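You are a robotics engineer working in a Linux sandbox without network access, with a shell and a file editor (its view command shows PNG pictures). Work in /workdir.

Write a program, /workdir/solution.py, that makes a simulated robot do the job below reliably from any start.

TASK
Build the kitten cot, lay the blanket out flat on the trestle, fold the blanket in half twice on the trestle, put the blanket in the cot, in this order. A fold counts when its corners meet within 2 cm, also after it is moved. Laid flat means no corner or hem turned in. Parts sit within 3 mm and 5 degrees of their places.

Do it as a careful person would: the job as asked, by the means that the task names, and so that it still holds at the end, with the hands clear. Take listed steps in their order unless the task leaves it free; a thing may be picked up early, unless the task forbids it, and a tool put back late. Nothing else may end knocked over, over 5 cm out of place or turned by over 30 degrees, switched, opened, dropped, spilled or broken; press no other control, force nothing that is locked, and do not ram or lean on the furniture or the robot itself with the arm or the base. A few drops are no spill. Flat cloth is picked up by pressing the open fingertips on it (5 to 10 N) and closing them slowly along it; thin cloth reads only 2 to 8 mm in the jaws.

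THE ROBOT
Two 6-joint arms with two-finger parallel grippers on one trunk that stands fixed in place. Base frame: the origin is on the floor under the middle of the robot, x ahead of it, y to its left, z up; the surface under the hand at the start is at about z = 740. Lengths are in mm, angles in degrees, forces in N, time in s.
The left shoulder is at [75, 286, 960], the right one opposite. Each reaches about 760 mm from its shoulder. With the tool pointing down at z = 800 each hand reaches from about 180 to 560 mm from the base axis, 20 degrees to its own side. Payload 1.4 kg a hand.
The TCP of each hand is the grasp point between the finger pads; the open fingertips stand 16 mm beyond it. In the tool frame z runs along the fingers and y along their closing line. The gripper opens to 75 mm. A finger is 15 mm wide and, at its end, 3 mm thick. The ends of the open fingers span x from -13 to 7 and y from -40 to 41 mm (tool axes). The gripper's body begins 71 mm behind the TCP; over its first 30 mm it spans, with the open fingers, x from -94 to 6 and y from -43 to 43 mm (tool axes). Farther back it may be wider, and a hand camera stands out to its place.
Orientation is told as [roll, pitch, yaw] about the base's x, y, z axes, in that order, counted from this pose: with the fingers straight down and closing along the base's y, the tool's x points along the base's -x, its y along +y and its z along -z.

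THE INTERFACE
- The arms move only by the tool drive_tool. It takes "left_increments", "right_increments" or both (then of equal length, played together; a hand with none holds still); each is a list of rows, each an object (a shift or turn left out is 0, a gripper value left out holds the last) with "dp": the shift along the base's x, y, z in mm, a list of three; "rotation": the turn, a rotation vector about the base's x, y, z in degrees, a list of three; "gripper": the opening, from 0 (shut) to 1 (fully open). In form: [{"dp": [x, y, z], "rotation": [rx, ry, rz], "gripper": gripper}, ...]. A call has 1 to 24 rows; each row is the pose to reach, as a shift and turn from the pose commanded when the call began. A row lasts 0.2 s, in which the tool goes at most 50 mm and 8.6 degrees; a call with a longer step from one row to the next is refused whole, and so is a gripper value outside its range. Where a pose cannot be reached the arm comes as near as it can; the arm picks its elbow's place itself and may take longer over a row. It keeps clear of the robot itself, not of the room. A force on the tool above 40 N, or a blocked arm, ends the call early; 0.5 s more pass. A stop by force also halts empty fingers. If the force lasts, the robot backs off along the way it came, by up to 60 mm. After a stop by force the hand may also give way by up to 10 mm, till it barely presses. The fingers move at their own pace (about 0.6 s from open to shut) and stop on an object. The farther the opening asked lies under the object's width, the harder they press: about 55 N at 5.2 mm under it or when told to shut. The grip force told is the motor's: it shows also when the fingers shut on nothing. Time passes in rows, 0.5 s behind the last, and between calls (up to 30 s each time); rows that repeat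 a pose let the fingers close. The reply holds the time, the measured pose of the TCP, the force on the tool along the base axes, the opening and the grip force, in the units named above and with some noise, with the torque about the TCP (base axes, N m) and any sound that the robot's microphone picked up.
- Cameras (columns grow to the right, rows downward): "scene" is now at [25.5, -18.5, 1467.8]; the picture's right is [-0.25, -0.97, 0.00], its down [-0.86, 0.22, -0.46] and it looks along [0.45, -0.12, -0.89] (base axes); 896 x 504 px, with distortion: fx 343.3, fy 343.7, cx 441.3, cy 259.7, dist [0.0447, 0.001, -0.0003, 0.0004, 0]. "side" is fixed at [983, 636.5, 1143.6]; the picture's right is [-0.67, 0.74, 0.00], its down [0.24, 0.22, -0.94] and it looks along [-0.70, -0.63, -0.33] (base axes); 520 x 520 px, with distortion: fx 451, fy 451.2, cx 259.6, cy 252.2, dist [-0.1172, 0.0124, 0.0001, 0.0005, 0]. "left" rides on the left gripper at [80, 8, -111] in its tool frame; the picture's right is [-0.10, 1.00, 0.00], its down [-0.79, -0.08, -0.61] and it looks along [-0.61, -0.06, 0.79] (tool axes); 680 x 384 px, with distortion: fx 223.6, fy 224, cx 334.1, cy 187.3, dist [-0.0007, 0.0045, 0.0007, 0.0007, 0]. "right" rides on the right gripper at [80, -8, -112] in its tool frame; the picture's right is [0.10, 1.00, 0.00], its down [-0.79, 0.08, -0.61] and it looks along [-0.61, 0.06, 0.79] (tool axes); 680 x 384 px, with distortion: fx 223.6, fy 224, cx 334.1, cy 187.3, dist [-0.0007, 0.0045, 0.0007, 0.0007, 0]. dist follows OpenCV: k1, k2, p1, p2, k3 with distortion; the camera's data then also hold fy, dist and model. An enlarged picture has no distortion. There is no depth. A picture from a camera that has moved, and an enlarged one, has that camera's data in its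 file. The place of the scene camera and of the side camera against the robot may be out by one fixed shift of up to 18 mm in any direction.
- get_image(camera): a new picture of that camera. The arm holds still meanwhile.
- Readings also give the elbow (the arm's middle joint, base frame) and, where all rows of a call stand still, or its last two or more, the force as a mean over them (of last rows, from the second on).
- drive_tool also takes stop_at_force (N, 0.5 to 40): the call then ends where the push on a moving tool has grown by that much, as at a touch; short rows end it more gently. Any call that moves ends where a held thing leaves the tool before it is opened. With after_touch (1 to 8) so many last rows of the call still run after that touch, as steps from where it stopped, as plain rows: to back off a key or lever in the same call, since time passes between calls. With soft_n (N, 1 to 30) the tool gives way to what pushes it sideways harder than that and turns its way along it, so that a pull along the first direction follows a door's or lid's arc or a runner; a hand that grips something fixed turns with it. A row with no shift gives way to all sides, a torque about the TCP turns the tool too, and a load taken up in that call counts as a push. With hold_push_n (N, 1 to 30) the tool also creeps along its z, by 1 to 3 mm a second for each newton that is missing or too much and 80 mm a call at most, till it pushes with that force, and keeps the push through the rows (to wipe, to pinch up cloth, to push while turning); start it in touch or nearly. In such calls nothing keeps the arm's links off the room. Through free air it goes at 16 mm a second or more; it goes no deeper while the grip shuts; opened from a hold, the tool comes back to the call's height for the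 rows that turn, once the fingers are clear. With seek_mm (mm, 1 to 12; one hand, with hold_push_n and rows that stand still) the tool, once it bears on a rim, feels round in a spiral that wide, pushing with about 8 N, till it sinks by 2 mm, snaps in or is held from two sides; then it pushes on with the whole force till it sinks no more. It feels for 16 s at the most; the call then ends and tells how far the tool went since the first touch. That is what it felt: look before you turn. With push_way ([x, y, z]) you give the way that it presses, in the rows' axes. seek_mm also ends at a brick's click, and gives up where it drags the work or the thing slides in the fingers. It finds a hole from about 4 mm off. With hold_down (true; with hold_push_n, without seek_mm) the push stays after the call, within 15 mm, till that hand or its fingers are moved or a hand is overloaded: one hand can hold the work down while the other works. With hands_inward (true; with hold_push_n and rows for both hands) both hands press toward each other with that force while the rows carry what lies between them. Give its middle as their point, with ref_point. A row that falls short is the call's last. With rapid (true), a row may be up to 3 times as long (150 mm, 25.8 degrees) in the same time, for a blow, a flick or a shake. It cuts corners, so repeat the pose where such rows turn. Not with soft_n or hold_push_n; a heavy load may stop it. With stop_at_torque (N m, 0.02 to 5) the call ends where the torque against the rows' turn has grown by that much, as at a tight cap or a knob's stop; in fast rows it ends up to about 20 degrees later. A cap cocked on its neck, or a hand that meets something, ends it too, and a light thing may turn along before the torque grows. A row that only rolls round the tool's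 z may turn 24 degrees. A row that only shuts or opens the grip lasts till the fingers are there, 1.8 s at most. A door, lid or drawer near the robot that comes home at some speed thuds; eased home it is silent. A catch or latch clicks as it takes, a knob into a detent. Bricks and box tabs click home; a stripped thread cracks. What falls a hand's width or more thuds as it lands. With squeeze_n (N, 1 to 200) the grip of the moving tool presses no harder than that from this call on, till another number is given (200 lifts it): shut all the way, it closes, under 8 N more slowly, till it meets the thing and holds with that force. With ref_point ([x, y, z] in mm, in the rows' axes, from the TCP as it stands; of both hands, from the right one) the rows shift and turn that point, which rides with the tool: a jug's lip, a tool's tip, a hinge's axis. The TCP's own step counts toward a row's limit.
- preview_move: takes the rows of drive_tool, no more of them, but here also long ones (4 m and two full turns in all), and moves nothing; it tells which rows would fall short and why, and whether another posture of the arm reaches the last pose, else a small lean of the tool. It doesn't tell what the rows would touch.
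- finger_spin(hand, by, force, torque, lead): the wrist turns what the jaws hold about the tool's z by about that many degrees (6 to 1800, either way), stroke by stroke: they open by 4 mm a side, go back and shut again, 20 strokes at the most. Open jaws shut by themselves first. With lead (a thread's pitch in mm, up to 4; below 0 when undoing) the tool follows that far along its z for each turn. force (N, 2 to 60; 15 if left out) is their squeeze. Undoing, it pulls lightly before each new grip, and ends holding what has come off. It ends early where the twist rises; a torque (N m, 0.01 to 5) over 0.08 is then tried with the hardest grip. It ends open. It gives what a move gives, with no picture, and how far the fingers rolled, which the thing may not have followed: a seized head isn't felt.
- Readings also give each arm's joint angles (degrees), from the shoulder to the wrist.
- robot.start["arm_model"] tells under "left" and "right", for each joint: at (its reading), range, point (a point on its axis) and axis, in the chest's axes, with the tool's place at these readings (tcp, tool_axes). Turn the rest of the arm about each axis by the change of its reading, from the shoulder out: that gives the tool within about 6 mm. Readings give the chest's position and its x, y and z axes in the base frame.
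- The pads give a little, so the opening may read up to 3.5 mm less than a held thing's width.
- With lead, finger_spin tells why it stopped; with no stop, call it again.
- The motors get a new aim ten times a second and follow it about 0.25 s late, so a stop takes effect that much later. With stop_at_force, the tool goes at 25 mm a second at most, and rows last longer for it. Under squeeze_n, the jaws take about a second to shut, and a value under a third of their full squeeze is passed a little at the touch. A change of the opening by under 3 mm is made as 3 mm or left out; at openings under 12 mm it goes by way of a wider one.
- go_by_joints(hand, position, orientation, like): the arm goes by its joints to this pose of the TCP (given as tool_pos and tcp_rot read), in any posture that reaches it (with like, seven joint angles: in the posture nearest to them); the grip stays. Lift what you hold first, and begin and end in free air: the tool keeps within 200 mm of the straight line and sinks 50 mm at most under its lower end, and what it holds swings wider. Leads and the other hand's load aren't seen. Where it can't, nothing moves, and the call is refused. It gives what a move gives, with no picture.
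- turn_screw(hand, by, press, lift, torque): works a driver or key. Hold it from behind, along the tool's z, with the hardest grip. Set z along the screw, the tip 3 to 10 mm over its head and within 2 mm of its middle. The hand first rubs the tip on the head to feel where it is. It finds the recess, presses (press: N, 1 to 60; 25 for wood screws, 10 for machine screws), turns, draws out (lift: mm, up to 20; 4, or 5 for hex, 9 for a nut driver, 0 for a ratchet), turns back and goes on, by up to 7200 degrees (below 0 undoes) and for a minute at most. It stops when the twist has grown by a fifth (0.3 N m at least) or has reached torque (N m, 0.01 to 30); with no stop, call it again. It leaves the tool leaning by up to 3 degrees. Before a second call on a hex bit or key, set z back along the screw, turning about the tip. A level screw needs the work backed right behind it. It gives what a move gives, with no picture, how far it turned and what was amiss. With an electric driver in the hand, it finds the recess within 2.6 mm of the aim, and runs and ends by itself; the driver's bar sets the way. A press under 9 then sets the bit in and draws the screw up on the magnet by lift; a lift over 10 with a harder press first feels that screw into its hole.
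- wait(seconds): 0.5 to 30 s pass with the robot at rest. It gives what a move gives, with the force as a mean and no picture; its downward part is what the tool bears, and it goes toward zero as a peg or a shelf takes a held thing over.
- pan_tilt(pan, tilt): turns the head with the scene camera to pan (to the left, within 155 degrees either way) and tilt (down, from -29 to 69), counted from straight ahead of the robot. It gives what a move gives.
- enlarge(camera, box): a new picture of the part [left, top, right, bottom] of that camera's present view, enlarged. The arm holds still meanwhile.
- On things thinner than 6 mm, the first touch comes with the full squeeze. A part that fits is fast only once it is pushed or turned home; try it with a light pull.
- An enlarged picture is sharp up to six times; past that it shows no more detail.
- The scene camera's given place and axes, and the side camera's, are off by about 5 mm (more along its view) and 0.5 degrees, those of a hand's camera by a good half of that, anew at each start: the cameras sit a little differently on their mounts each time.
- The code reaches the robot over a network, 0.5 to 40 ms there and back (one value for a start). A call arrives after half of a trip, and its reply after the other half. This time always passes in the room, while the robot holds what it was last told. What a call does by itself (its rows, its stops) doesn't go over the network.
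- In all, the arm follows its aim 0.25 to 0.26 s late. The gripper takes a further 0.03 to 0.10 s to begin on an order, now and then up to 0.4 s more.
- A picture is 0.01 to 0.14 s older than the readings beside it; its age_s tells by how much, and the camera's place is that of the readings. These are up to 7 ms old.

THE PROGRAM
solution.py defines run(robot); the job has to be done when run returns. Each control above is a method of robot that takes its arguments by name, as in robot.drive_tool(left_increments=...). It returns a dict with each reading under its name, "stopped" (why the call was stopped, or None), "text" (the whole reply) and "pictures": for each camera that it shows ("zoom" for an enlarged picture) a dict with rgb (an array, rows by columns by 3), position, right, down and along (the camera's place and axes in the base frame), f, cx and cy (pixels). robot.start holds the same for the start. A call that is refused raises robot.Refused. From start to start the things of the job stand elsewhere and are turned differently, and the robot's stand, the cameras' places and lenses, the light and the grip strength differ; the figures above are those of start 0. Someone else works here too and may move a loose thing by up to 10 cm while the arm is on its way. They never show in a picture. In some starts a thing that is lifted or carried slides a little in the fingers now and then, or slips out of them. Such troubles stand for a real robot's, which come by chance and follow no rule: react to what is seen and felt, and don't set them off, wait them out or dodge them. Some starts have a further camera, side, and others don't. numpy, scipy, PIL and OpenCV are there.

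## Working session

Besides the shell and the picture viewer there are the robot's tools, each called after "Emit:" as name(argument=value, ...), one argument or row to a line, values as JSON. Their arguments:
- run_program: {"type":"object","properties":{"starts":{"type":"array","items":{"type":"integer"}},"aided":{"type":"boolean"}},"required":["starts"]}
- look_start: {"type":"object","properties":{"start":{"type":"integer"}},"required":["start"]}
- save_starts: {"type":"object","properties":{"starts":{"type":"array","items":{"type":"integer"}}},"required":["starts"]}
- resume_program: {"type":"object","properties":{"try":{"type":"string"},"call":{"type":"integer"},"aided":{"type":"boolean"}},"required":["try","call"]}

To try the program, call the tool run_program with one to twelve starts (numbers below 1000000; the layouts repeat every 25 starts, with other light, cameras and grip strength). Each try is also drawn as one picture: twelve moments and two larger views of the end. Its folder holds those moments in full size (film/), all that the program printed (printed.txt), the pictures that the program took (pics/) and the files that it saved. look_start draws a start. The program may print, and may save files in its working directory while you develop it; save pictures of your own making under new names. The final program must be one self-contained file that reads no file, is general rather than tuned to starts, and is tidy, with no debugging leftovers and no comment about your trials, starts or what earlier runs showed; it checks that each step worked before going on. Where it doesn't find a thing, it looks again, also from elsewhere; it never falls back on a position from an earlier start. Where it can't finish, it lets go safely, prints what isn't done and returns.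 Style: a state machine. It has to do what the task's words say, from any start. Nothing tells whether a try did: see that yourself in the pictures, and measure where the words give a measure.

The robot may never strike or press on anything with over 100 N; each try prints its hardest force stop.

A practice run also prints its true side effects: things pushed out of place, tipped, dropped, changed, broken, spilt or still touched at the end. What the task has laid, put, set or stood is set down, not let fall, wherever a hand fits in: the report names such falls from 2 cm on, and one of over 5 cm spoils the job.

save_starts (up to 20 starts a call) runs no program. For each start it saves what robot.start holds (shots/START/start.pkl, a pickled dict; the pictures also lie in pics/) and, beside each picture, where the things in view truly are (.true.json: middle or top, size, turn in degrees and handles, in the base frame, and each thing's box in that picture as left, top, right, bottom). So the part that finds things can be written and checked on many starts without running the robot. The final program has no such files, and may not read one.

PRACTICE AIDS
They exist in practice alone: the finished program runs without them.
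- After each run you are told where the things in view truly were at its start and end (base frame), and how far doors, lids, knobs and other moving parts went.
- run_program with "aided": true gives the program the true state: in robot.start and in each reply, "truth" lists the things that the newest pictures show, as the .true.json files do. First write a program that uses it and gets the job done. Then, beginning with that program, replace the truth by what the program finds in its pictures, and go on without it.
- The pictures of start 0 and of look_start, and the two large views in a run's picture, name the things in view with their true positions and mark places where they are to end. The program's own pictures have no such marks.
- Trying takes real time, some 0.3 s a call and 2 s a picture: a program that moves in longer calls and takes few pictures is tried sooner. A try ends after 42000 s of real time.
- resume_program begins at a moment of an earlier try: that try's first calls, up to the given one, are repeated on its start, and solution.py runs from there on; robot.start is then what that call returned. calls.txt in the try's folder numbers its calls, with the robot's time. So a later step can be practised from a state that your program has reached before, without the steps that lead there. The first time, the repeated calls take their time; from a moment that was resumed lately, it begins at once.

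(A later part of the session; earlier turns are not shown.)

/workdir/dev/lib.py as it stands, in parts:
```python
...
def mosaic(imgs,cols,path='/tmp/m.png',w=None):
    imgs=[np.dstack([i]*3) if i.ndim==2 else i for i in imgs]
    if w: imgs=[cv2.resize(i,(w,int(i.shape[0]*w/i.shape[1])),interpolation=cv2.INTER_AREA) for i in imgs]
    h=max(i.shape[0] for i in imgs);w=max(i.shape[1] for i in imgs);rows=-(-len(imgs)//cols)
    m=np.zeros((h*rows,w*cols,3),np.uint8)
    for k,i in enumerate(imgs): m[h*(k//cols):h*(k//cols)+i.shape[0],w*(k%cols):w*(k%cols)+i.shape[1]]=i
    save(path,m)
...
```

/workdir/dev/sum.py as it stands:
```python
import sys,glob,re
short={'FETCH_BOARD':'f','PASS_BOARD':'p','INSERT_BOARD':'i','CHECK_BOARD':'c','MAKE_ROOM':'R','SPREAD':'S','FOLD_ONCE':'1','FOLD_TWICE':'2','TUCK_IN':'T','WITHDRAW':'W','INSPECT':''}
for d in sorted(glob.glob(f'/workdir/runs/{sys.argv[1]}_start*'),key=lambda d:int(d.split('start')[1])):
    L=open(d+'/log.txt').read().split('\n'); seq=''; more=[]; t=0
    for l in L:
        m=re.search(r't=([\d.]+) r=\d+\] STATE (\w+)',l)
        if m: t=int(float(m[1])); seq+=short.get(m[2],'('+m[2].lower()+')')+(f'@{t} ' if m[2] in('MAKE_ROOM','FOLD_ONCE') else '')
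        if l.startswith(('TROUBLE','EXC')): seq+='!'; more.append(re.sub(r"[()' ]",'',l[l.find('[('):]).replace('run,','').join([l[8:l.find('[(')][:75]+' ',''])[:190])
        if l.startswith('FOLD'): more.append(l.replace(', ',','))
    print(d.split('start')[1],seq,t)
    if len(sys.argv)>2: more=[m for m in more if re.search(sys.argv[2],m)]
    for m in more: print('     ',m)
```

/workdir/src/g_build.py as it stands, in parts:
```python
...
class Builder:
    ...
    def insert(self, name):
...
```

```bash
cd /workdir && cat src/e_survey.py
```

```text
# ---------------------------------------------------------------- finding the things

HAND_MARKS = np.array([(0, 38, 0), (0, -38, 0), (86, 0, -120)], float)
STANDING = ((0.01, 0.01, 5), (20, 20, 0.05))
RESTS = [np.array(q, float) for q in ((135, 35, 55, 80, 0, 0), (-15, 5, 80, 75, 0, 0), (100, -12, 95, 80, 0, 0))]


def rest_pose(hand, which=0):
    return tool_pose(hand, RESTS[which] * (SIDE[hand], 1, 1, 1, 1, 1))


def colour_masks(picture):
    red, blue = tints(picture.rgb)
    light = cv2.GaussianBlur(picture.rgb[..., 1], (0, 0), 0.8)
    green = (red < -0.11) & (blue > -0.42) & (blue < -0.04)
    level = np.median(light[green]) if green.any() else 100.0
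    return {"green": green, "lawn": (red < 0) & (blue < -0.45),
            "wood": (red > 0.13) & (red < 0.5) & (blue < -0.3),
            "cloth": (red > 0.17) & (blue > -0.14) & (red + blue > 0.17),
            "white": (np.abs(red - 0.02) < 0.11) & (blue > -0.26) & (light > min(1.05 * level, 150))}


def largest(mask, share=1.0):
    """The largest patch of a mask, with those that have a given share of its size."""
    labels = ndimage.label(mask)[0]
    sizes = np.bincount(labels.ravel(), mask.ravel())
    return (sizes >= max(share * sizes.max(), 1))[labels]


def opened(mask, size):
    return cv2.morphologyEx(mask.view(np.uint8), cv2.MORPH_OPEN, np.ones((size, size), np.uint8)).view(bool)


class Outline:
    """The blanket's silhouette, laid onto the trestle: points 2 mm apart, counter-clockwise."""

    def __init__(self, picture, on_table, needed=True, level=TABLE_Z + 4):
        self.picture, self.points = picture, np.zeros((0, 3))
        mask = opened(colour_masks(picture)["cloth"], 3).view(np.uint8)
        mask = cv2.morphologyEx(mask, cv2.MORPH_CLOSE, np.ones((3, 3), np.uint8))
        rims = [picture.on_level(rim[:, 0], level) for rim in
                cv2.findContours(mask, cv2.RETR_EXTERNAL, cv2.CHAIN_APPROX_NONE)[0] if len(rim) > 60]
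        rims = [rim for rim in rims if on_table(rim).mean() > 0.5 and abs(enclosed(rim)) > 8000]
        if rims:
            rim = max(rims, key=lambda rim: abs(enclosed(rim)))
            rim = ndimage.gaussian_filter1d(rim if enclosed(rim) > 0 else rim[::-1], 1.5, axis=0, mode="wrap")
            rim = np.r_[rim, rim[:1]]
            run = np.r_[0, np.cumsum(norm(np.diff(rim, axis=0)))]
            self.points = np.stack([np.interp(np.arange(0, run[-1] - 1, 2.0), run, c) for c in rim.T], 1)
            self.area = enclosed(self.points)
        elif needed:
            raise Unseen("the blanket is not in sight")

    def tips(self):
        """The points where the outline sticks out, the most corner-like first."""
        points, tips = self.points, []
        bend = turning(points, 12)
        for index in np.flatnonzero((bend == ndimage.maximum_filter1d(bend, 21, mode="wrap")) & (bend > 35)):
            near = (index + np.arange(-4, 5)) % len(points)
            tips.append(Tip(points, near[np.argmax(turning(points, 4)[near])]))
        return sorted(tips, key=lambda tip: -tip.score)

    def hem(self, corner, goal):
        """For what share of 30 cm a hem can be followed from a corner toward a point, on the trestle or on other layers."""
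        along, runs = unit(at_height(goal - corner, 0)), np.arange(30, 330, 5)
        red = np.log(cv2.GaussianBlur(self.picture.rgb[..., 0], (0, 0), 1.2) + 5)
        strip = sample(red, self.picture.pixels(corner + runs[:, None, None] * along + np.arange(-122, 123)[:, None] * np.cross(EZ, along)))
        steps = ndimage.maximum_filter1d(np.clip(np.abs(strip[:, 4:] - strip[:, :-4]) / 0.03 - 1, 0, 1), 7, 1)
        slants, bows = block(np.arange(-80, 81, 2), np.arange(-80, 81, 8), [0]).T[:2, :, None]
        return steps[np.arange(len(runs)), (120 + runs / 330 * (slants + bows * (1 - runs / 330))).astype(int)].mean(1).max()


class Tip:
    """A point of an outline, with the two edges that meet there and how much it looks like a true corner."""

    def __init__(self, points, index):
        self.index, self.point = index, points[index]
        arms = [points[(index + way * np.arange(2, 16)) % len(points)] for way in (1, -1)]
        self.edges = unit([arm[-4:].mean(0) - arm[:4].mean(0) for arm in arms])
        self.inward = heading(self.edges.sum(0))
        self.angle = np.degrees(np.arccos(self.edges[0] @ self.edges[1]))
        self.bow = max(np.abs(np.cross(edge, arm - arm.mean(0))[:, 2]).max() for edge, arm in zip(self.edges, arms))
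        self.score = np.exp(-((self.angle - 88) / 22) ** 2 - (self.bow / 1.5) ** 2)


def turning(points, span):
    """By how many degrees a closed line turns left over a span of points on either side."""
    before, after = points - np.roll(points, span, 0), np.roll(points, -span, 0) - points
    return np.degrees(np.arctan2(np.cross(before, after)[:, 2], (before * after).sum(1)))


def enclosed(points):
    return np.cross(points, np.roll(points, -1, 0))[:, 2].sum() / 2


class Scene:
    """Where the things of the job are, as far as they have been seen."""

    def __init__(self, rig):
        self.rig = rig
        self.table = self.table_size = self.cot = self.leaflet = self.rack = self.heap = None
        self.boards, self.seated, self.sightings = {}, [], {hand: [] for hand in HANDS}

    def boxes(self, *left_out):
        items = [(pose, np.concatenate(BOARDS[name])) for name, pose in self.boards.items() if name not in left_out]
        if self.cot is not None and "cot" not in left_out:
            items += [(self.cot, part) for part in COT_BOXES]
        if self.heap is not None and "blanket" not in left_out:
            items.append(self.heap)
        if self.rack is not None and "rack" not in left_out:
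            items.append((self.rack, RACK))
        if self.leaflet is not None and "leaflet" not in left_out:
            items.append((self.leaflet @ frame(turn(EX, -26.6)), block((-210, 210), (0, 110), (0, 297))))
        return BODY + Boxes(items + ([] if "table" in left_out else TABLE_TOP.items))

    def room(self, points, cot=None):
        """How far points on the trestle are from the things that stand on it."""
        things = ((self.cot if cot is None else cot, COT_RIM), (self.rack, RACK), (self.leaflet, LEAFLET[0]))
        return Boxes((pose, np.r_[part - 500 * EZ, part + 500 * EZ]) for pose, part in things if pose is not None).distance(points)

    def rest(self, hands=HANDS, which=0):
        self.rig.travel({hand: rest_pose(hand, which) for hand in hands}, self.boxes())

    def step_aside(self, hands, points):
        """Moves arms as little as it takes for the head camera to see the points."""
        rig, goals = self.rig, {}
        for hand in hands:
            if sight(rig.view.eye, points, rig.balls(hand)).min() > 12:
                continue
            now = rig.posture(hand)
            joints = np.array([(SIDE[hand] * swing, *bends, 0, np.clip(now[5] + SIDE[hand] * swing - now[0], -100, 100))
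                               for swing in range(-40, 146, 5)
                               for bends in ((-12, 110, 70), (10, 95, 65), (35, 60, 70), (60, 30, 60))], float)
            balls = arm_balls(hand, joints)
            costs = (np.abs(joints - now).max(1) + 6 * np.maximum(15 - sight(rig.view.eye, points, balls).min(1), 0)
                     + 1e3 * (np.minimum(clearance(balls, self.boxes()), between(balls, rig.balls(OTHER[hand]))) < 35))
            goals[hand] = tool_pose(hand, joints[np.argmin(costs)])
        if goals:
            rig.travel(goals, self.boxes())

    def make_way(self, hand, poses):
        """Takes the other arm out of the way of a hand that is to go to these poses."""
        rig = self.rig
        balls = arm_balls(hand, solve_arm(hand, np.asarray(poses))[0], load=rig.load[hand])
        for which in (2, 0):
            if between(balls, rig.balls(OTHER[hand])).min() < 80:
                self.rest([OTHER[hand]], which)

    def close_up(self, subject, points, camera="scene"):
        """A close-up of the cot or of a board, in which the robot and the other boards count as hidden."""
        rig = self.rig
        picture = rig.close_up(points, 8, camera)
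        solids = [apply(pose, part * (1.02, 1.6, 1.03)) for name, pose in self.boards.items() if name != subject
                  for part in BOARDS[name]]
        for hand in HANDS:
            if subject == "cot" and len(rig.load[hand]):
                solids.append(apply(rig.pose(hand), rig.load[hand][:, None, :3] + block(*[(-8, 8)] * 3)).reshape(-1, 3))
            picture.hidden |= shade(picture, arm_balls(hand, rig.joints(hand), rig.gap(hand)), 3 if hand == camera else 9)
        picture.hidden |= fill(picture, solids + ([] if camera in HANDS else [BEAM + 3 * EX]))
        return picture

    def view_from(self, hand, name, pose):
        """Views of a board over the cot by a hand's camera, whose place is taken from the cot."""
        solids = [apply(pose, part) for part in BOARDS[name]]
        picture = self.close_up(name, np.concatenate([apply(self.cot, COT_RIM), *solids]), hand)
        seen, support = fit_shape([(picture, wooden(picture), COT)], self.cot, (25, 8), (1, 6), solids, 1.0)
        trace("view", support, (inverse(self.cot) @ seen)[:3, 3], turn_vector((inverse(self.cot) @ seen)[:3, :3]))
        if support < 0.5:
            return []
        picture.pose = self.cot @ inverse(seen) @ picture.pose
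        face = [part[part[:, 1] * apply(inverse(pose), picture.eye)[1] > 0] for part in BOARDS[name]]
        return [(picture, looks(picture), parts) for parts in (face, BOARDS[name])]

    def see_board(self, name, guess, loose, lookout=None):
        """The pose of a board near a guess, or None; a second view may come from the lookout hand."""
        picture = self.close_up(name, apply(guess, np.concatenate(BOARDS[name])))
        picture.hidden |= fill(picture, [apply(pose, solid) for pose, solid in ((self.rack, RACK), (self.leaflet, LEAFLET[0]))
                                         if pose is not None])
        views = [(picture, colourless(picture), BOARDS[name])] + (self.view_from(lookout, name, guess) if lookout else [])
        sides = [apply(self.cot, part) for part in COT_BOXES[1:]]
        for picture, _, _ in views:
            picture.hidden |= fill(picture, [side for side in sides if apply(inverse(guess), side)[:, 2].max() > 0
                                             and guess[2, 3] < TABLE_Z + POST_TOP + 25])
        pose, support = fit_shape(views, guess, (24, 6), loose, swelling=1.0)
        trace("board", name, support, (inverse(guess) @ pose)[:3, 3], turn_vector((inverse(guess) @ pose)[:3, :3]), board=name, pose=inverse(self.cot) @ pose, show=(picture, BOARDS[name], pose))
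        return pose if support > (0.7 if len(views) > 1 else 0.55) else None

    def balance_colours(self):
        """Scales the colours so that the robot's own grey beam has none."""
        view = self.rig.view
        pixels = view.pixels(block(np.linspace(60, 135, 12), np.linspace(-200, 200, 40), [900]))
        colour = np.median(sample(cv2.blur(view.rgb, (5, 5)), pixels[view.shows(pixels, 3)]), 0)
        if np.isfinite(colour).all():
            self.rig.gains = self.rig.gains * np.clip(colour[1] / colour, 0.8, 1.25)

    def find_table(self, view):
        top = largest(opened(colour_masks(view)["green"], 5), 0.06)
        if top.sum() < 0.04 * top.size:
            return False
        rim = np.concatenate(cv2.findContours(top.view(np.uint8), cv2.RETR_EXTERNAL, cv2.CHAIN_APPROX_NONE)[0])
        centre, size, angle = cv2.minAreaRect(view.on_level(rim[:, 0], TABLE_Z)[:, :2].astype(np.float32))
        angle += 90 * (size[0] > size[1])
        angle += 180 * (toward(angle)[:2] @ centre < 0)
        self.table, self.table_size = frame(turn(EZ, angle), at_height(centre, TABLE_Z)), np.sort(size)
        return True

    def face_table(self):
        """Turns the head to the trestle, where it then stays."""
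        rig = self.rig
        for pan in (None, 0, 50, -50):
            if pan is not None:
                rig.reading = rig.robot.pan_tilt(pan=pan, tilt=55)
            if self.find_table(rig.look()):
                ahead = unit(at_height(self.table[:3, 3], 0)) + self.table[:3, 0]
                rig.reading = rig.robot.pan_tilt(pan=float(heading(ahead)) - 4, tilt=55)
                if self.find_table(rig.look()):
                    return
        raise Unseen("the trestle is not in sight")

    def places(self, step, inset):
        x, y = self.table_size / 2 - inset
        return apply(self.table, block(np.arange(-x, x, step), np.arange(-y, y, step), [0]))

    def evidence(self, colour, hidden=()):
        """+1 where the head camera shows a colour, -1 where it shows another, 0 where it can't tell."""
        view = self.rig.view
        masks = colour_masks(view)
        against = np.any([mask for name, mask in masks.items() if name not in (colour, "wood")], 0)
        unseen = fill(view, [BEAM, *hidden])
        for hand in HANDS:
            unseen |= shade(view, self.rig.balls(hand), 6)
            shoulder, elbow = arm_points(hand, self.rig.joints(hand))[0][:2]
            unseen |= shade(view, (np.linspace(shoulder, elbow, 8), np.full(8, 40)))
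        return (masks[colour].astype(np.float32) - against) * ~unseen

    def find_cot(self):
        """Measures the cot where it was last seen, or else searches the trestle for it."""
        for guess in (self.cot, None):
            if guess is None:
                guess, _ = search_shape(self.rig.look(), COT, self.evidence("wood"), self.places(30, 120),
                                        np.arange(0, 180, 10))
                old = self.table[:3, 0] if self.cot is None else self.cot[:3, 1]
                guess = guess @ frame(turn(EZ, 180 * (guess[:3, 1] @ old < 0)))
            picture = self.close_up("cot", apply(guess, np.concatenate(COT)))
            guess, support = fit_shape([(picture, wooden(picture), COT)], guess, (30, 10),
                                       (2, 20) if self.cot is None else STANDING)
            trace("cot", guess[:3, 3], heading(guess[:3, 0]), support)
            if support > 0.5:
                self.cot = guess
                self.boards.update({name: guess @ SEATS[name] for name in self.seated})
                return
        raise Unseen("the cot is not in sight")

    def level_camera(self):
        """Corrects the head camera so that the cot stands level on the trestle."""
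        rig = self.rig
        change = shift(rig.view.eye) @ frame(turn(np.degrees(np.cross(self.cot[:3, 2], EZ)))) @ shift(-rig.view.eye)
        change = shift(0, 0, TABLE_Z - (change @ self.cot)[2, 3]) @ change
        rig.correction, rig.view.pose, self.cot = (change @ pose for pose in (rig.correction, rig.view.pose, self.cot))

    def find_leaflet(self):
        view = self.rig.view
        yaws = heading(self.table[:3, 0]) - 90 + np.arange(-48, 49, 8)
        pose, score = search_shape(view, LEAFLET, self.evidence("white"), self.places(25, 130), yaws)
        if score > 0.4:
            pose, support = fit_shape([(view, colourless(view), LEAFLET)], pose, (40, 12), STANDING)
            trace("leaflet", pose[:3, 3], heading(pose[:3, 0]), score, support)
            self.leaflet = pose

    def find_rack(self, names):
        """Finds the rack by the boards that still stand in it."""
        parts = [apply(RACK_SLOT[name], part) for name in names for part in BOARDS[name]]
        hidden = [] if self.leaflet is None else [apply(self.leaflet, LEAFLET[0] * (1.04, 1.1, 1.03) + (0, -8, 0))]
        hidden += [apply(pose, part) for name, pose in self.boards.items() if name not in names for part in BOARDS[name]]
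        view = self.rig.view
        evidence = self.evidence("white", hidden)
        evidence *= fill(view, [apply(self.table, block(*[(-s / 2 + 8, s / 2 - 8) for s in self.table_size], [0]))])
        places = self.places(14, 60)
        near = cv2.dilate(opened(evidence > 0, 2).view(np.uint8), np.ones((31, 31), np.uint8))
        places = places[sample(near, view.pixels(places + 50 * EZ)) > 0]
        if not len(places):
            return False
        pose, score = search_shape(view, parts, evidence, places, np.arange(0, 360, 6))
        picture = self.rig.close_up(apply(pose, np.concatenate(parts)), 8)
        pose, support = fit_shape([(picture, colourless(picture), parts)], pose, (14, 5), ((0.2, 0.2, 4), (15, 15, 1)))
        trace("rack", pose[:3, 3], heading(pose[:3, 0]), score, support)
        if support > 0.55:
            self.rack = pose
            self.boards.update({name: pose @ RACK_SLOT[name] for name in names})
        return support > 0.55

    def seek_rack(self, names):
        for which in range(len(RESTS)):
            if which:
                self.rest(which=which)
                self.rig.look()
            if self.find_rack(names):
                return
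        raise Unseen("the boards are not in sight")

    def see_hand(self, hand, reach):
        """The pose of a hand as the head camera sees it, or None."""
        rig = self.rig
        pose = rig.pose(hand)
        parts, rest = gripper_shape(hand, rig.gap(hand))
        picture = rig.close_up(apply(pose, np.concatenate(parts)), 16)
        pose, support = fit_shape([(picture, dark_grey(picture), parts)], pose, (reach,), (3, 8),
                                  [apply(pose, part) for part in rest])
        pose, support = fit_shape([(picture, dark_grey(picture), parts)], pose, (reach / 2, 5), (3, 8),
                                  [apply(pose, part) for part in rest])
        trace("hand", hand, pose[:3, 3] - rig.pose(hand)[:3, 3], support)
        return pose if support > 0.65 else None

    def showing_postures(self, hand, count):
        """Varied postures over the work in which the head camera sees the fingers and the hand's camera."""
        rig, eye, rng = self.rig, self.rig.view.eye, np.random.default_rng(count)
        spots = apply(self.table, rng.uniform((-330, -480, 60), (60, 420, 230), (40000, 3)))
        turns = Rotation.from_euler("xyz", rng.uniform(-1, 1, (len(spots), 3)) * (50, 60, 130), True).as_matrix()
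        poses = frame(turns @ DOWN, spots)
        joints, slack = rig.solve(hand, poses)
        joints, poses = joints[slack > 12], poses[slack > 12]
        marks = apply(poses, HAND_MARKS)
        behind = eye + (marks - eye) * (eye[2] - TABLE_Z) / (eye[2] - marks[..., 2:])
        facing = np.einsum("nij,ni->nj", poses[:, :3, :3], unit(eye - poses[:, :3, 3]))
        centres, radii = arm_balls(hand, joints, fingers=False)
        joints = joints[self.on_table(behind, 40).all(1)
                        & ((behind[..., 0] > 240) | (np.abs(behind[..., 1]) > 620)).all(1)
                        & (facing[:, 2] > -0.75) & (np.abs(facing[:, 1]) < 0.75)
                        & (sight(eye, behind, (centres[:, :-2], radii[:-2])).min(1) > 22)
                        & (sight(eye, behind, rig.balls(OTHER[hand])).min(1) > 30)
                        & (clearance(arm_balls(hand, joints), self.boxes()) > 40)]
        spread = np.c_[joints[:, 3:] * (1, 1, 0.5), tool_pose(hand, joints)[:, :3, 3] / 3]
        chosen = [np.argmin(norm(spread - spread.mean(0)))]
        while len(chosen) < count:
            nearest = np.min([norm(spread - spread[i]) for i in chosen], 0)
            chosen.append(np.argsort(nearest)[int(0.97 * len(nearest))])
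        trace("postures", hand, len(joints))
        tour = [rig.joints(hand)]
        while chosen:
            tour.append(joints[chosen.pop(int(np.argmin(np.abs(joints[chosen] - tour[-1]).max(1))))])
        return tour[1:]

    def check_hand(self, hand, reach=14):
        """Adds a sighting of a hand, if there is one to be had, and refits its arm's calibration."""
        rig, seen = self.rig, self.see_hand(hand, reach)
        if seen is None:
            return
        marks = apply(seen, HAND_MARKS)
        self.sightings[hand].append((rig.told(hand), marks))
        told, marks = map(np.array, zip(*self.sightings[hand]))
        rays = unit(marks - rig.view.eye)

        def misses(values):
            error = apply(tool_pose(hand, Calibration(hand, values).joints(told)), HAND_MARKS) - marks - 3.0 * rays
            error -= 0.7 * rays * (error * rays).sum(-1, keepdims=True)
            return np.r_[np.ravel(error / (1 + (error / 3) ** 2) ** 0.25) / 1.5, values / Calibration.SPREAD]

        fit = optimize.least_squares(misses, rig.calibration[hand].values, x_scale=Calibration.SPREAD)
        trace("calibration", hand, len(told), fit.x[:9], fit.cost)
        aim = rig.calibration[hand].told(rig.posture(hand))
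        rig.calibration[hand] = Calibration(hand, fit.x)
        rig.goal[hand] = tool_pose(hand, rig.calibration[hand].joints(aim))

    def calibrate(self):
        """Shows each hand to the head camera in several postures."""
        rig = self.rig
        for hand in HANDS:
            for count in (7, 10):
                if len(self.sightings[hand]) < 5:
                    for posture in self.showing_postures(hand, count):
                        rig.travel({hand: tool_pose(hand, posture)}, self.boxes(), {hand: 75}, more=True)
                        rig.stay([hand])
                        self.check_hand(hand, 40 if len(self.sightings[hand]) < 3 else 20)
            if len(self.sightings[hand]) < 4:
                raise Trouble("the %s hand was not seen well enough" % hand)
            self.rest([hand], 2)

    def find_blanket(self):
        """The blanket's outline, from a close-up of where it was or else from a search of the trestle."""
        rig = self.rig
        for search in (self.heap is None, True):
            if search:
                around = Outline(rig.look(), self.on_table).points
            else:
                around = apply(self.heap[0], self.heap[1] * (1, 1, 0))
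            picture = rig.close_up(around, 14)
            outline = Outline(picture, self.on_table, search)
            if len(outline.points) and picture.shows(picture.pixels(outline.points), 3).all():
                break
        self.expect_blanket(outline.points)
        return outline

    def expect_blanket(self, points):
        centre, size, angle = cv2.minAreaRect(np.asarray(points)[:, :2].astype(np.float32))
        self.heap = (frame(turn(EZ, angle), at_height(centre, TABLE_Z)),
                     block(*[(-s / 2, s / 2) for s in size], (0, 75)))

    def on_table(self, points, inset=0.0):
        return (np.abs(apply(inverse(self.table), points)[..., :2]) < self.table_size / 2 - inset).all(-1)

    def survey(self):
        self.balance_colours()
        self.rest()
        self.face_table()
        self.find_cot()
        self.level_camera()
        self.find_table(self.rig.view)
        self.find_leaflet()
        self.find_blanket()
        self.seek_rack(list(BOARDS))
        self.rest(which=2)
        self.calibrate()
```

```bash
cd /workdir && cat shots/0/pics/*scene*.true.json | head -120; python3 dev/sum.py 059 | cut -c1-260 | head -150
```

```text
{"time_s": 0.0, "things": [{"name": "headboard", "centre": [354.0, 291.0, 820.0], "size": [268.0, 9.0, 149.0], "yaw": 15.0, "tilt": 0, "foot_top_z": [746.0, 895.0], "box": [210, 247, 285, 367]}, {"name": "footboard", "centre": [367.0, 243.0, 781.0], "size": [268.0, 9.0, 70.0], "yaw": 15.0, "tilt": 0, "foot_top_z": [746.0, 816.0], "box": [253, 238, 309, 354]}, {"name": "blanket", "centre": [349.0, -56.0, 763.0], "corners": [[295.0, -177.0, 763.0], [473.0, 3.0, 785.0], [357.0, 62.0, 752.0], [186.0, -128.0, 744.0]], "top_z": 807.0, "own_corners": [[323.0, 18.0, 747.0], [434.0, 46.0, 752.0], [327.0, -59.0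, 794.0], [191.0, -143.0, 743.0]], "lies_open": 0.22, "box": [368, 223, 483, 335]}, {"name": "trestle", "top": [530.0, 0.0, 740.0], "size": [1380.0, 740.0], "yaw": -90.0}, {"name": "cot", "top": [385.0, -420.0, 768.0], "size": [266.0, 328.0], "yaw": -90.0}, {"name": "board rack", "centre": [361.0, 267.0, 753.0], "size": [160.0, 94.0, 26.0], "yaw": 15.0, "tilt": 0, "foot_top_z": [740.0, 766.0], "box": [251, 265, 309, 342]}, {"name": "kitten cot", "centre": [385.0, -420.0, 782.0], "size": [298.0, 376.0, 85.0], "yaw": -90.0, "tilt": 0, "foot_top_z": [740.0, 825.0], "box": [496, 146, 662, 315]}]}0 R@5 S!S!! 388
      stopped in row 3 (left hand): the arm was blocked (arm near the robot's bod [spread,141,spread,347,lay_out,330,trade,315,let_go,200,move,160,play,119,_send,145]
      stopped in row 3 (left hand): the arm was blocked (arm near the robot's bod [spread,141,spread,347,lay_out,330,trade,315,let_go,200,move,160,play,119,_send,145]
      emError('halt')  [5,whole,228,44,trace,92]
2 R@5 S1@121 2T!W 233
      FOLD0 [393 518 379 514] [ 6  2  2 11] [3 3 7 3] 0.97
      FOLD1 [194 532 196 517] A [24,14,12] B [14,-10,19]
      FOLD2 [205 270 200 257] [12,-11,17] [-103,-165,12] [0,-22,24] max 194
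      the blanket doesn't lie as a rectangle  [fold_state,218,rectangle,22,side,18]
4 R@4 S1@115 !1@128 !S!1@152 !1@165 !S!1@188 !1@201 !S!! 334
      FOLD0 [397 515 396 509] [7 2 2 6] [11  7  3  2] 0.99
      stopped in row 22 (right hand): the arm was blocked (arm near the robot's b [fold_once,145,fold_once,115,fold,89,take,115,pinch,126,move,160,play,119,_send,145]
      stopped in row 16 (right hand): the arm was blocked (arm near the robot's b [fold_once,145,fold_once,115,fold,89,take,115,pinch,126,move,160,play,119,_send,145]
      stopped in row 14 (right hand): the arm was blocked (arm near the robot's b [spread,141,spread,346,grab,233,pinch,126,move,160,play,119,_send,145]
      FOLD0 [397 517 396 510] [7 2 1 5] [11  7  3  2] 0.99
      stopped in row 19 (right hand): the arm was blocked (arm near the robot's b [fold_once,145,fold_once,115,fold,89,take,115,pinch,126,move,160,play,119,_send,145]
      stopped in row 15 (right hand): the arm was blocked (arm near the robot's b [fold_once,145,fold_once,115,fold,89,take,115,pinch,126,move,160,play,119,_send,145]
      stopped in row 14 (right hand): the arm was blocked (arm near the robot's b [spread,141,spread,346,grab,233,pinch,126,move,160,play,119,_send,145]
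      FOLD0 [397 517 396 509] [8 2 1 5] [11  7  3  2] 0.99
      stopped in row 19 (right hand): the arm was blocked (arm near the robot's b [fold_once,145,fold_once,115,fold,89,take,115,pinch,126,move,160,play,119,_send,145]
      stopped in row 15 (right hand): the arm was blocked (arm near the robot's b [fold_once,145,fold_once,115,fold,89,take,115,pinch,126,move,160,play,119,_send,145]
      a pose was out of reach  [spread,141,spread,347,lay_out,330,trade,316,grab,233,pinch,126,move,160,play,119,_send,145]
      emError('halt')  [5,whole,228,44,trace,92]
5 R@5 S!S!S!! 384
      stopped in row 10 (left hand): the force on the tool passed its limit at 49 [spread,141,spread,347,lay_out,326,lay,185,move,160,play,119,_send,145]
      stopped in row 5 (left hand): the force on the tool passed its limit at 47  [spread,141,spread,347,lay_out,326,lay,185,move,160,play,119,_send,145]
      stopped in row 13 (left hand): the force on the tool passed its limit at 50 [spread,141,spread,347,lay_out,326,lay,185,move,160,play,119,_send,145]
      emError('halt')  [5,whole,228,44,trace,92]
7 R@4 S!S1@253 2S1@425 !1@447 !! 459
      no corner of the blanket is within reach  [spread,141,spread,347,lay_out,330,trade,312]
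      FOLD0 [394 517 396 515] [12  0  0  4] [16  4  6  3] 0.99
      FOLD1 [199 523 179 523] A [9,-8,18] B [10,1,8]
      FOLD0 [393 517 394 515] [9 1 2 0] [9 3 3 7] 0.99
      a pose was out of reach  [fold_once,145,fold_once,115,fold,89,take,115,pinch,133,stay,164,move,160,play,119,_send,145]
      a pose was out of reach  [fold_once,145,fold_once,115,fold,89,take,115,pinch,133,stay,164,move,160,play,119,_send,145]
      emError('halt')  [5,whole,228,44,trace,92]
9 R@5 S!S!! 428
      stopped in row 7 (left hand): the force on the tool passed its limit at 54  [spread,141,spread,347,lay_out,330,trade,316,grab,233,pinch,126,move,160,play,119,_send,145]
      no long edge of the blanket was found  [spread,141,spread,347,lay_out,340]
      emError('halt')  [5,whole,228,44,trace,92]
11 R@4 SSS1@288 2!2!S!! 502
      FOLD0 [395 516 388 514] [9 4 2 4] [13  3  3  3] 0.99
      FOLD1 [191 530 197 524] A [20,-3,15] B [9,-3,16]
      the blanket is out of reach  [fold_twice,150,fold_twice,119,fold,89,take,115,pinch,122,plan,103]
      the blanket is out of reach  [fold_twice,150,fold_twice,119,fold,89,take,115,pinch,122,plan,103]
      the blanket is out of reach  [spread,141,spread,347,lay_out,330,trade,316,grab,233,pinch,122,plan,103]
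      emError('halt')  [5,whole,228,44,trace,92]
13 R@5 S1@113 2TW 222
      FOLD0 [388 517 396 506] [8 1 1 9] [15  3  6  3] 0.98
      FOLD1 [197 533 197 517] A [28,-4,21] B [13,-11,16]
      FOLD2 [200 269 209 252] [11,-5,10] [5,0,15] [2,-1,21] max 11
      FOLDCOT [115 335 180 271] [157,92,31] [159,97,36] [155,101,41] max 186
```

View /workdir/start0/pics/000_scene.png

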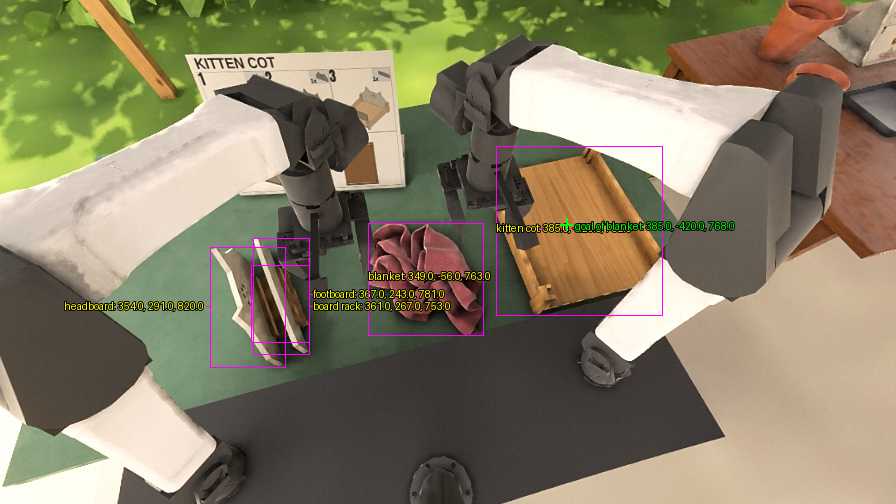

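```bash
cd /workdir && for r in 056 057 058; do echo == $r; cut -c1-260 runs/${r}_start1/log.txt; ls runs/${r}_start1/*.jpg; done; grep -n "TUCK" -A14 runs/059_start13/log.txt | cut -c1-300
```

```text
== 056
BEGIN Sun Jan  3 23:43:16 2027 try_tuck(robot,'055',260)
   # 1 drive_tool 469.8 ['stops so far: 1, the hardest at 40 N']
   # 2 drive_tool 471.1 ['stops so far: 1, the hardest at 40 N']
[4 t=471.1 r=9] pressed 73.60 tips [[-37, 1, -3], [34, 1, 16]] C [[-3, -21, 3], [-10, -24, 9], [-39, -16, 5], [-22, 3, 19]] 
   # 5 drive_tool 472.1 ['stops so far: 1, the hardest at 40 N']
[7 t=472.1 r=14] closing 55.40 tips [[-31, 2, -3], [21, 1, 16]] C [[-10, -20, 3], [-16, -22, 9], [-35, -15, 6], [-27, 5, 26]] 
   # 8 drive_tool 473.4 ['stops so far: 1, the hardest at 40 N']
[10 t=473.4 r=21] closing 35.50 tips [[-24, 1, -3], [7, 1, 16]] C [[-10, -20, 3], [-17, -22, 9], [-31, -15, 4], [-29, 6, 26]] 
   # 11 drive_tool 474.6 ['stops so far: 1, the hardest at 40 N']
[13 t=474.6 r=27] closing 17.00 tips [[-16, 2, -3], [-3, 1, 8]] C [[-12, -19, 3], [-18, -21, 8], [-21, -13, 2], [-30, 4, 21]] 
   # 14 drive_tool 476.1 ['stops so far: 1, the hardest at 40 N']
[16 t=476.1 r=34] closing 7.00 tips [[-10, 1, 0], [-5, 1, 5]] C [[-10, -19, 2], [-14, -21, 9], [-16, -13, 5], [-26, 4, 23]] 
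   # 17 drive_tool 477.8 ['stops so far: 1, the hardest at 40 N']
[18 t=477.8 r=42] pinched [('r', 5.1, array([-1, -1, 44]))] CORNER [[-7, -13, 0], [-18, 4, 17], [-17, -21, -35], [-11, -20, -41]] d001_pinched.jpg
[18 t=477.8 r=42] scoop d002_scoop.jpg
EXC SystemError('halt') [('run', 5), ('<module>', 1), ('try_tuck', 245), ('tuck_in', 155), ('tuck_in', 137), ('stop', 243)]
runs/056_start1/d001_pinched.jpg
runs/056_start1/d002_scoop.jpg
== 057
BEGIN Sun Jan  3 23:47:03 2027 try_tuck(robot,'055',260,follow=1.0,aside=34)
   # 1 drive_tool 469.7 ['stops so far: 1, the hardest at 40 N']
   # 2 drive_tool 474.2 ['stops so far: 1, the hardest at 40 N']
   # 3 drive_tool 475.6 ['stops so far: 1, the hardest at 40 N']
[5 t=475.6 r=12] pressed 73.60 tips [[-71, 1, -2], [0, 1, 17]] C [[-38, -27, 3], [-45, -30, 9], [-75, -21, 3], [-57, -2, 17]] 
   # 6 drive_tool 476.5 ['stops so far: 1, the hardest at 40 N']
[8 t=476.5 r=17] closing 53.40 tips [[-61, 2, -2], [-11, 1, 15]] C [[-41, -27, 3], [-47, -30, 9], [-70, -21, 2], [-60, -2, 24]] 
   # 9 drive_tool 477.9 ['stops so far: 1, the hardest at 40 N']
[11 t=477.9 r=24] closing 35.20 tips [[-42, 1, -2], [-12, 0, 16]] C [[-36, -27, 3], [-40, -30, 14], [-51, -21, 2], [-49, -4, 39]] 
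   # 12 drive_tool 479.0 ['stops so far: 1, the hardest at 40 N']
[14 t=479.0 r=32] closing 17.00 tips [[-28, 2, -3], [-15, 1, 8]] C [[-33, -26, 2], [-41, -24, 13], [-36, -21, 4], [-52, -5, 30]] 
   # 15 drive_tool 480.0 ['stops so far: 1, the hardest at 40 N']
[17 t=480.0 r=42] closing 9.00 tips [[-15, 0, 1], [-8, 0, 7]] C [[-25, -26, 2], [-27, -26, 18], [-23, -23, 8], [-42, -8, 33]] 
   # 18 drive_tool 481.8 ['stops so far: 1, the hardest at 40 N']
[19 t=481.8 r=53] pinched [('r', 8.3, array([-1, -4, 42]))] CORNER [[-10, -21, 0], [-11, -24, -5], [-15, -24, 10], [-30, -6, 25]] d001_pinched.jpg
[19 t=481.8 r=53] scoop d002_scoop.jpg
EXC SystemError('halt') [('run', 5), ('<module>', 1), ('try_tuck', 245), ('tuck_in', 155), ('tuck_in', 137), ('stop', 243)]
runs/057_start1/d001_pinched.jpg
runs/057_start1/d002_scoop.jpg
== 058
BEGIN Sun Jan  3 23:48:40 2027 VERBOSE[0]=True; try_tuck(robot,'055',260,False,True,follow=1.1,aside=34)
   # 1 drive_tool 469.7 ['stops so far: 1, the hardest at 40 N']
   # 2 drive_tool 474.2 ['stops so far: 1, the hardest at 40 N']
   # 3 drive_tool 475.6 ['stops so far: 1, the hardest at 40 N']
[3 t=475.6 r=12] pressed [(array([ 0. ,  1.3, -0.4]), array([ 0.1,  0.3, -1. ]))] 
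   # 4 drive_tool 478.4 ['stops so far: 1, the hardest at 40 N']
   # 5 drive_tool 480.1 ['stops so far: 1, the hardest at 40 N']
[6 t=480.1 r=36] pinched [('r', 8.0, array([-2,  0, 39]))] CORNER [[-9, -20, 0], [-16, -22, -11], [-14, -27, 10], [-30, -3, 27]] d001_pinched.jpg
   # 7 drive_tool 485.8 ['stops so far: 1, the hardest at 40 N']
   # 8 drive_tool 491.1 ['stops so far: 1, the hardest at 40 N']
   # 9 drive_tool 493.6 ['stops so far: 1, the hardest at 40 N']
   # 10 drive_tool 494.9 ['stops so far: 1, the hardest at 40 N']
[11 t=494.9 r=111] lift d002_lift.jpg
   # 12 drive_tool 500.4 ['stops so far: 1, the hardest at 40 N']
   # 13 drive_tool 501.3 ['stops so far: 1, the hardest at 40 N']
   # 14 drive_tool 502.9 ['stops so far: 1, the hardest at 40 N']
[15 t=502.9 r=157] laid [ 359.8 -562.2  775.9] [ 359.  -560.6  775.1] TRUE [[361, -587, 777], [356, -574, 809], [429, -448, 770], [365, -596, 781]] 0.21 d003_laid.jpg
   # 16 drive_tool 505.1 ['stops so far: 1, the hardest at 40 N']
[17 t=505.1 r=169] laid [ 332.6 -560.9  782.2] [ 329.6 -560.1  782.7] TRUE [[349, -591, 771], [344, -578, 791], [429, -448, 770], [357, -595, 771]] 0.22 d004_laid.jpg
   # 18 drive_tool 507.4 ['stops so far: 1, the hardest at 40 N']
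   # 19 drive_tool 510.1 ['stops so far: 1, the hardest at 40 N']
[22 t=510.1 r=181] blanket 0.25 TRUE [[341, -591, 771], [333, -576, 792], [429, -448, 770], [352, -593, 771]] 0.22 d005_blanket.jpg
FOLDCOT [126 321 163 271] [122, 110, 31] [131, 105, 31] [134, 88, 52] max 167
[23 t=510.1 r=181] zoom d006_zoom.jpg
END
runs/058_start1/d001_pinched.jpg
runs/058_start1/d002_lift.jpg
runs/058_start1/d003_laid.jpg
runs/058_start1/d004_laid.jpg
runs/058_start1/d005_blanket.jpg
runs/058_start1/d006_zoom.jpg
71:[101 t=182.0 r=675] STATE TUCK_IN 
72-[104 t=191.7 r=686] pressed [(array([ 0.9, -2.4, -2.7]), array([ 0.1,  0.3, -1. ]))] 
73-[107 t=196.2 r=709] pinched [('r', 9.9, array([ 0, -2, 38]))] CORNER [[-18, -23, 3], [-22, -20, 8], [-26, -24, 13], [-47, -23, 38]] d025_pinched.jpg
74-[112 t=210.3 r=774] lift d026_lift.jpg
75-[115 t=218.4 r=823] laid [ 347.  -516.2  774.6] [ 346.2 -514.7  775. ] TRUE [[337, -546, 824], [341, -544, 792], [341, -539, 788], [420, -400, 771]] 0.22 
76-[116 t=220.6 r=839] laid [ 318.2 -515.4  784.5] [ 317.3 -514.8  785.1] TRUE [[303, -544, 789], [298, -540, 780], [298, -535, 775], [420, -400, 771]] 0.23 
77-[120 t=222.9 r=849] blanket 0.26 TRUE [[296, -538, 781], [292, -535, 776], [292, -530, 771], [420, -400, 771]] 0.24 d027_blanket.jpg
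78-FOLDCOT [115 335 180 271] [157, 92, 31] [159, 97, 36] [155, 101, 41] max 186
79-[121 t=222.9 r=850] zoom d028_zoom.jpg
80-checkpoint 121
81-[121 t=222.9 r=850] STATE WITHDRAW 
82-END
```

View /workdir/runs/057_start1/d002_scoop.jpg

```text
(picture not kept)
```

```bash
cd /workdir && ls runs/059_start13/ | head -80; python3 -c "
import sys; sys.path.insert(0,'dev')
from lib import *
fs=sorted(glob.glob('runs/059_start13/d0*.jpg'))[-8:]
print(fs)
mosaic([np.array(Image.open(f)) for f in fs],4,w=480)"
```

```text
calls.pkl
calls.txt
cp101.pkl
cp121.pkl
cp14.pkl
cp15.pkl
cp3.pkl
cp56.pkl
cp58.pkl
cp74.pkl
cp78.pkl
cp98.pkl
d001_blanket.jpg
d002_pinched.jpg
d003_blanket.jpg
d004_pinched.jpg
d005_blanket.jpg
d006_pinched.jpg
d007_blanket.jpg
d008_blanket.jpg
d009_pinched.jpg
d010_blanket.jpg
d011_stage.jpg
d012_stage.jpg
d013_stage.jpg
d014_stage.jpg
d015_blanket.jpg
d016_zoom.jpg
d017_pinched.jpg
d018_blanket.jpg
d019_stage.jpg
d020_stage.jpg
d021_stage.jpg
d022_stage.jpg
d023_blanket.jpg
d024_zoom.jpg
d025_pinched.jpg
d026_lift.jpg
d027_blanket.jpg
d028_zoom.jpg
film
film.png
log.txt
o015.pkl
o027.pkl
o042.pkl
o055.pkl
o058.pkl
o066.pkl
o076.pkl
o089.pkl
o100.pkl
o120.pkl
pics
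printed.txt
s068.pkl
s070.pkl
s072.pkl
s073.pkl
s091.pkl
s093.pkl
s095.pkl
s097.pkl
solution.py
src.txt
start.pkl
z078.pkl
z101.pkl
z121.pkl
['runs/059_start13/d021_stage.jpg', 'runs/059_start13/d022_stage.jpg', 'runs/059_start13/d023_blanket.jpg', 'runs/059_start13/d024_zoom.jpg', 'runs/059_start13/d025_pinched.jpg', 'runs/059_start13/d026_lift.jpg', 'runs/059_start13/d027_blanket.jpg', 'runs/059_start13/d028_zoom.jpg']
```

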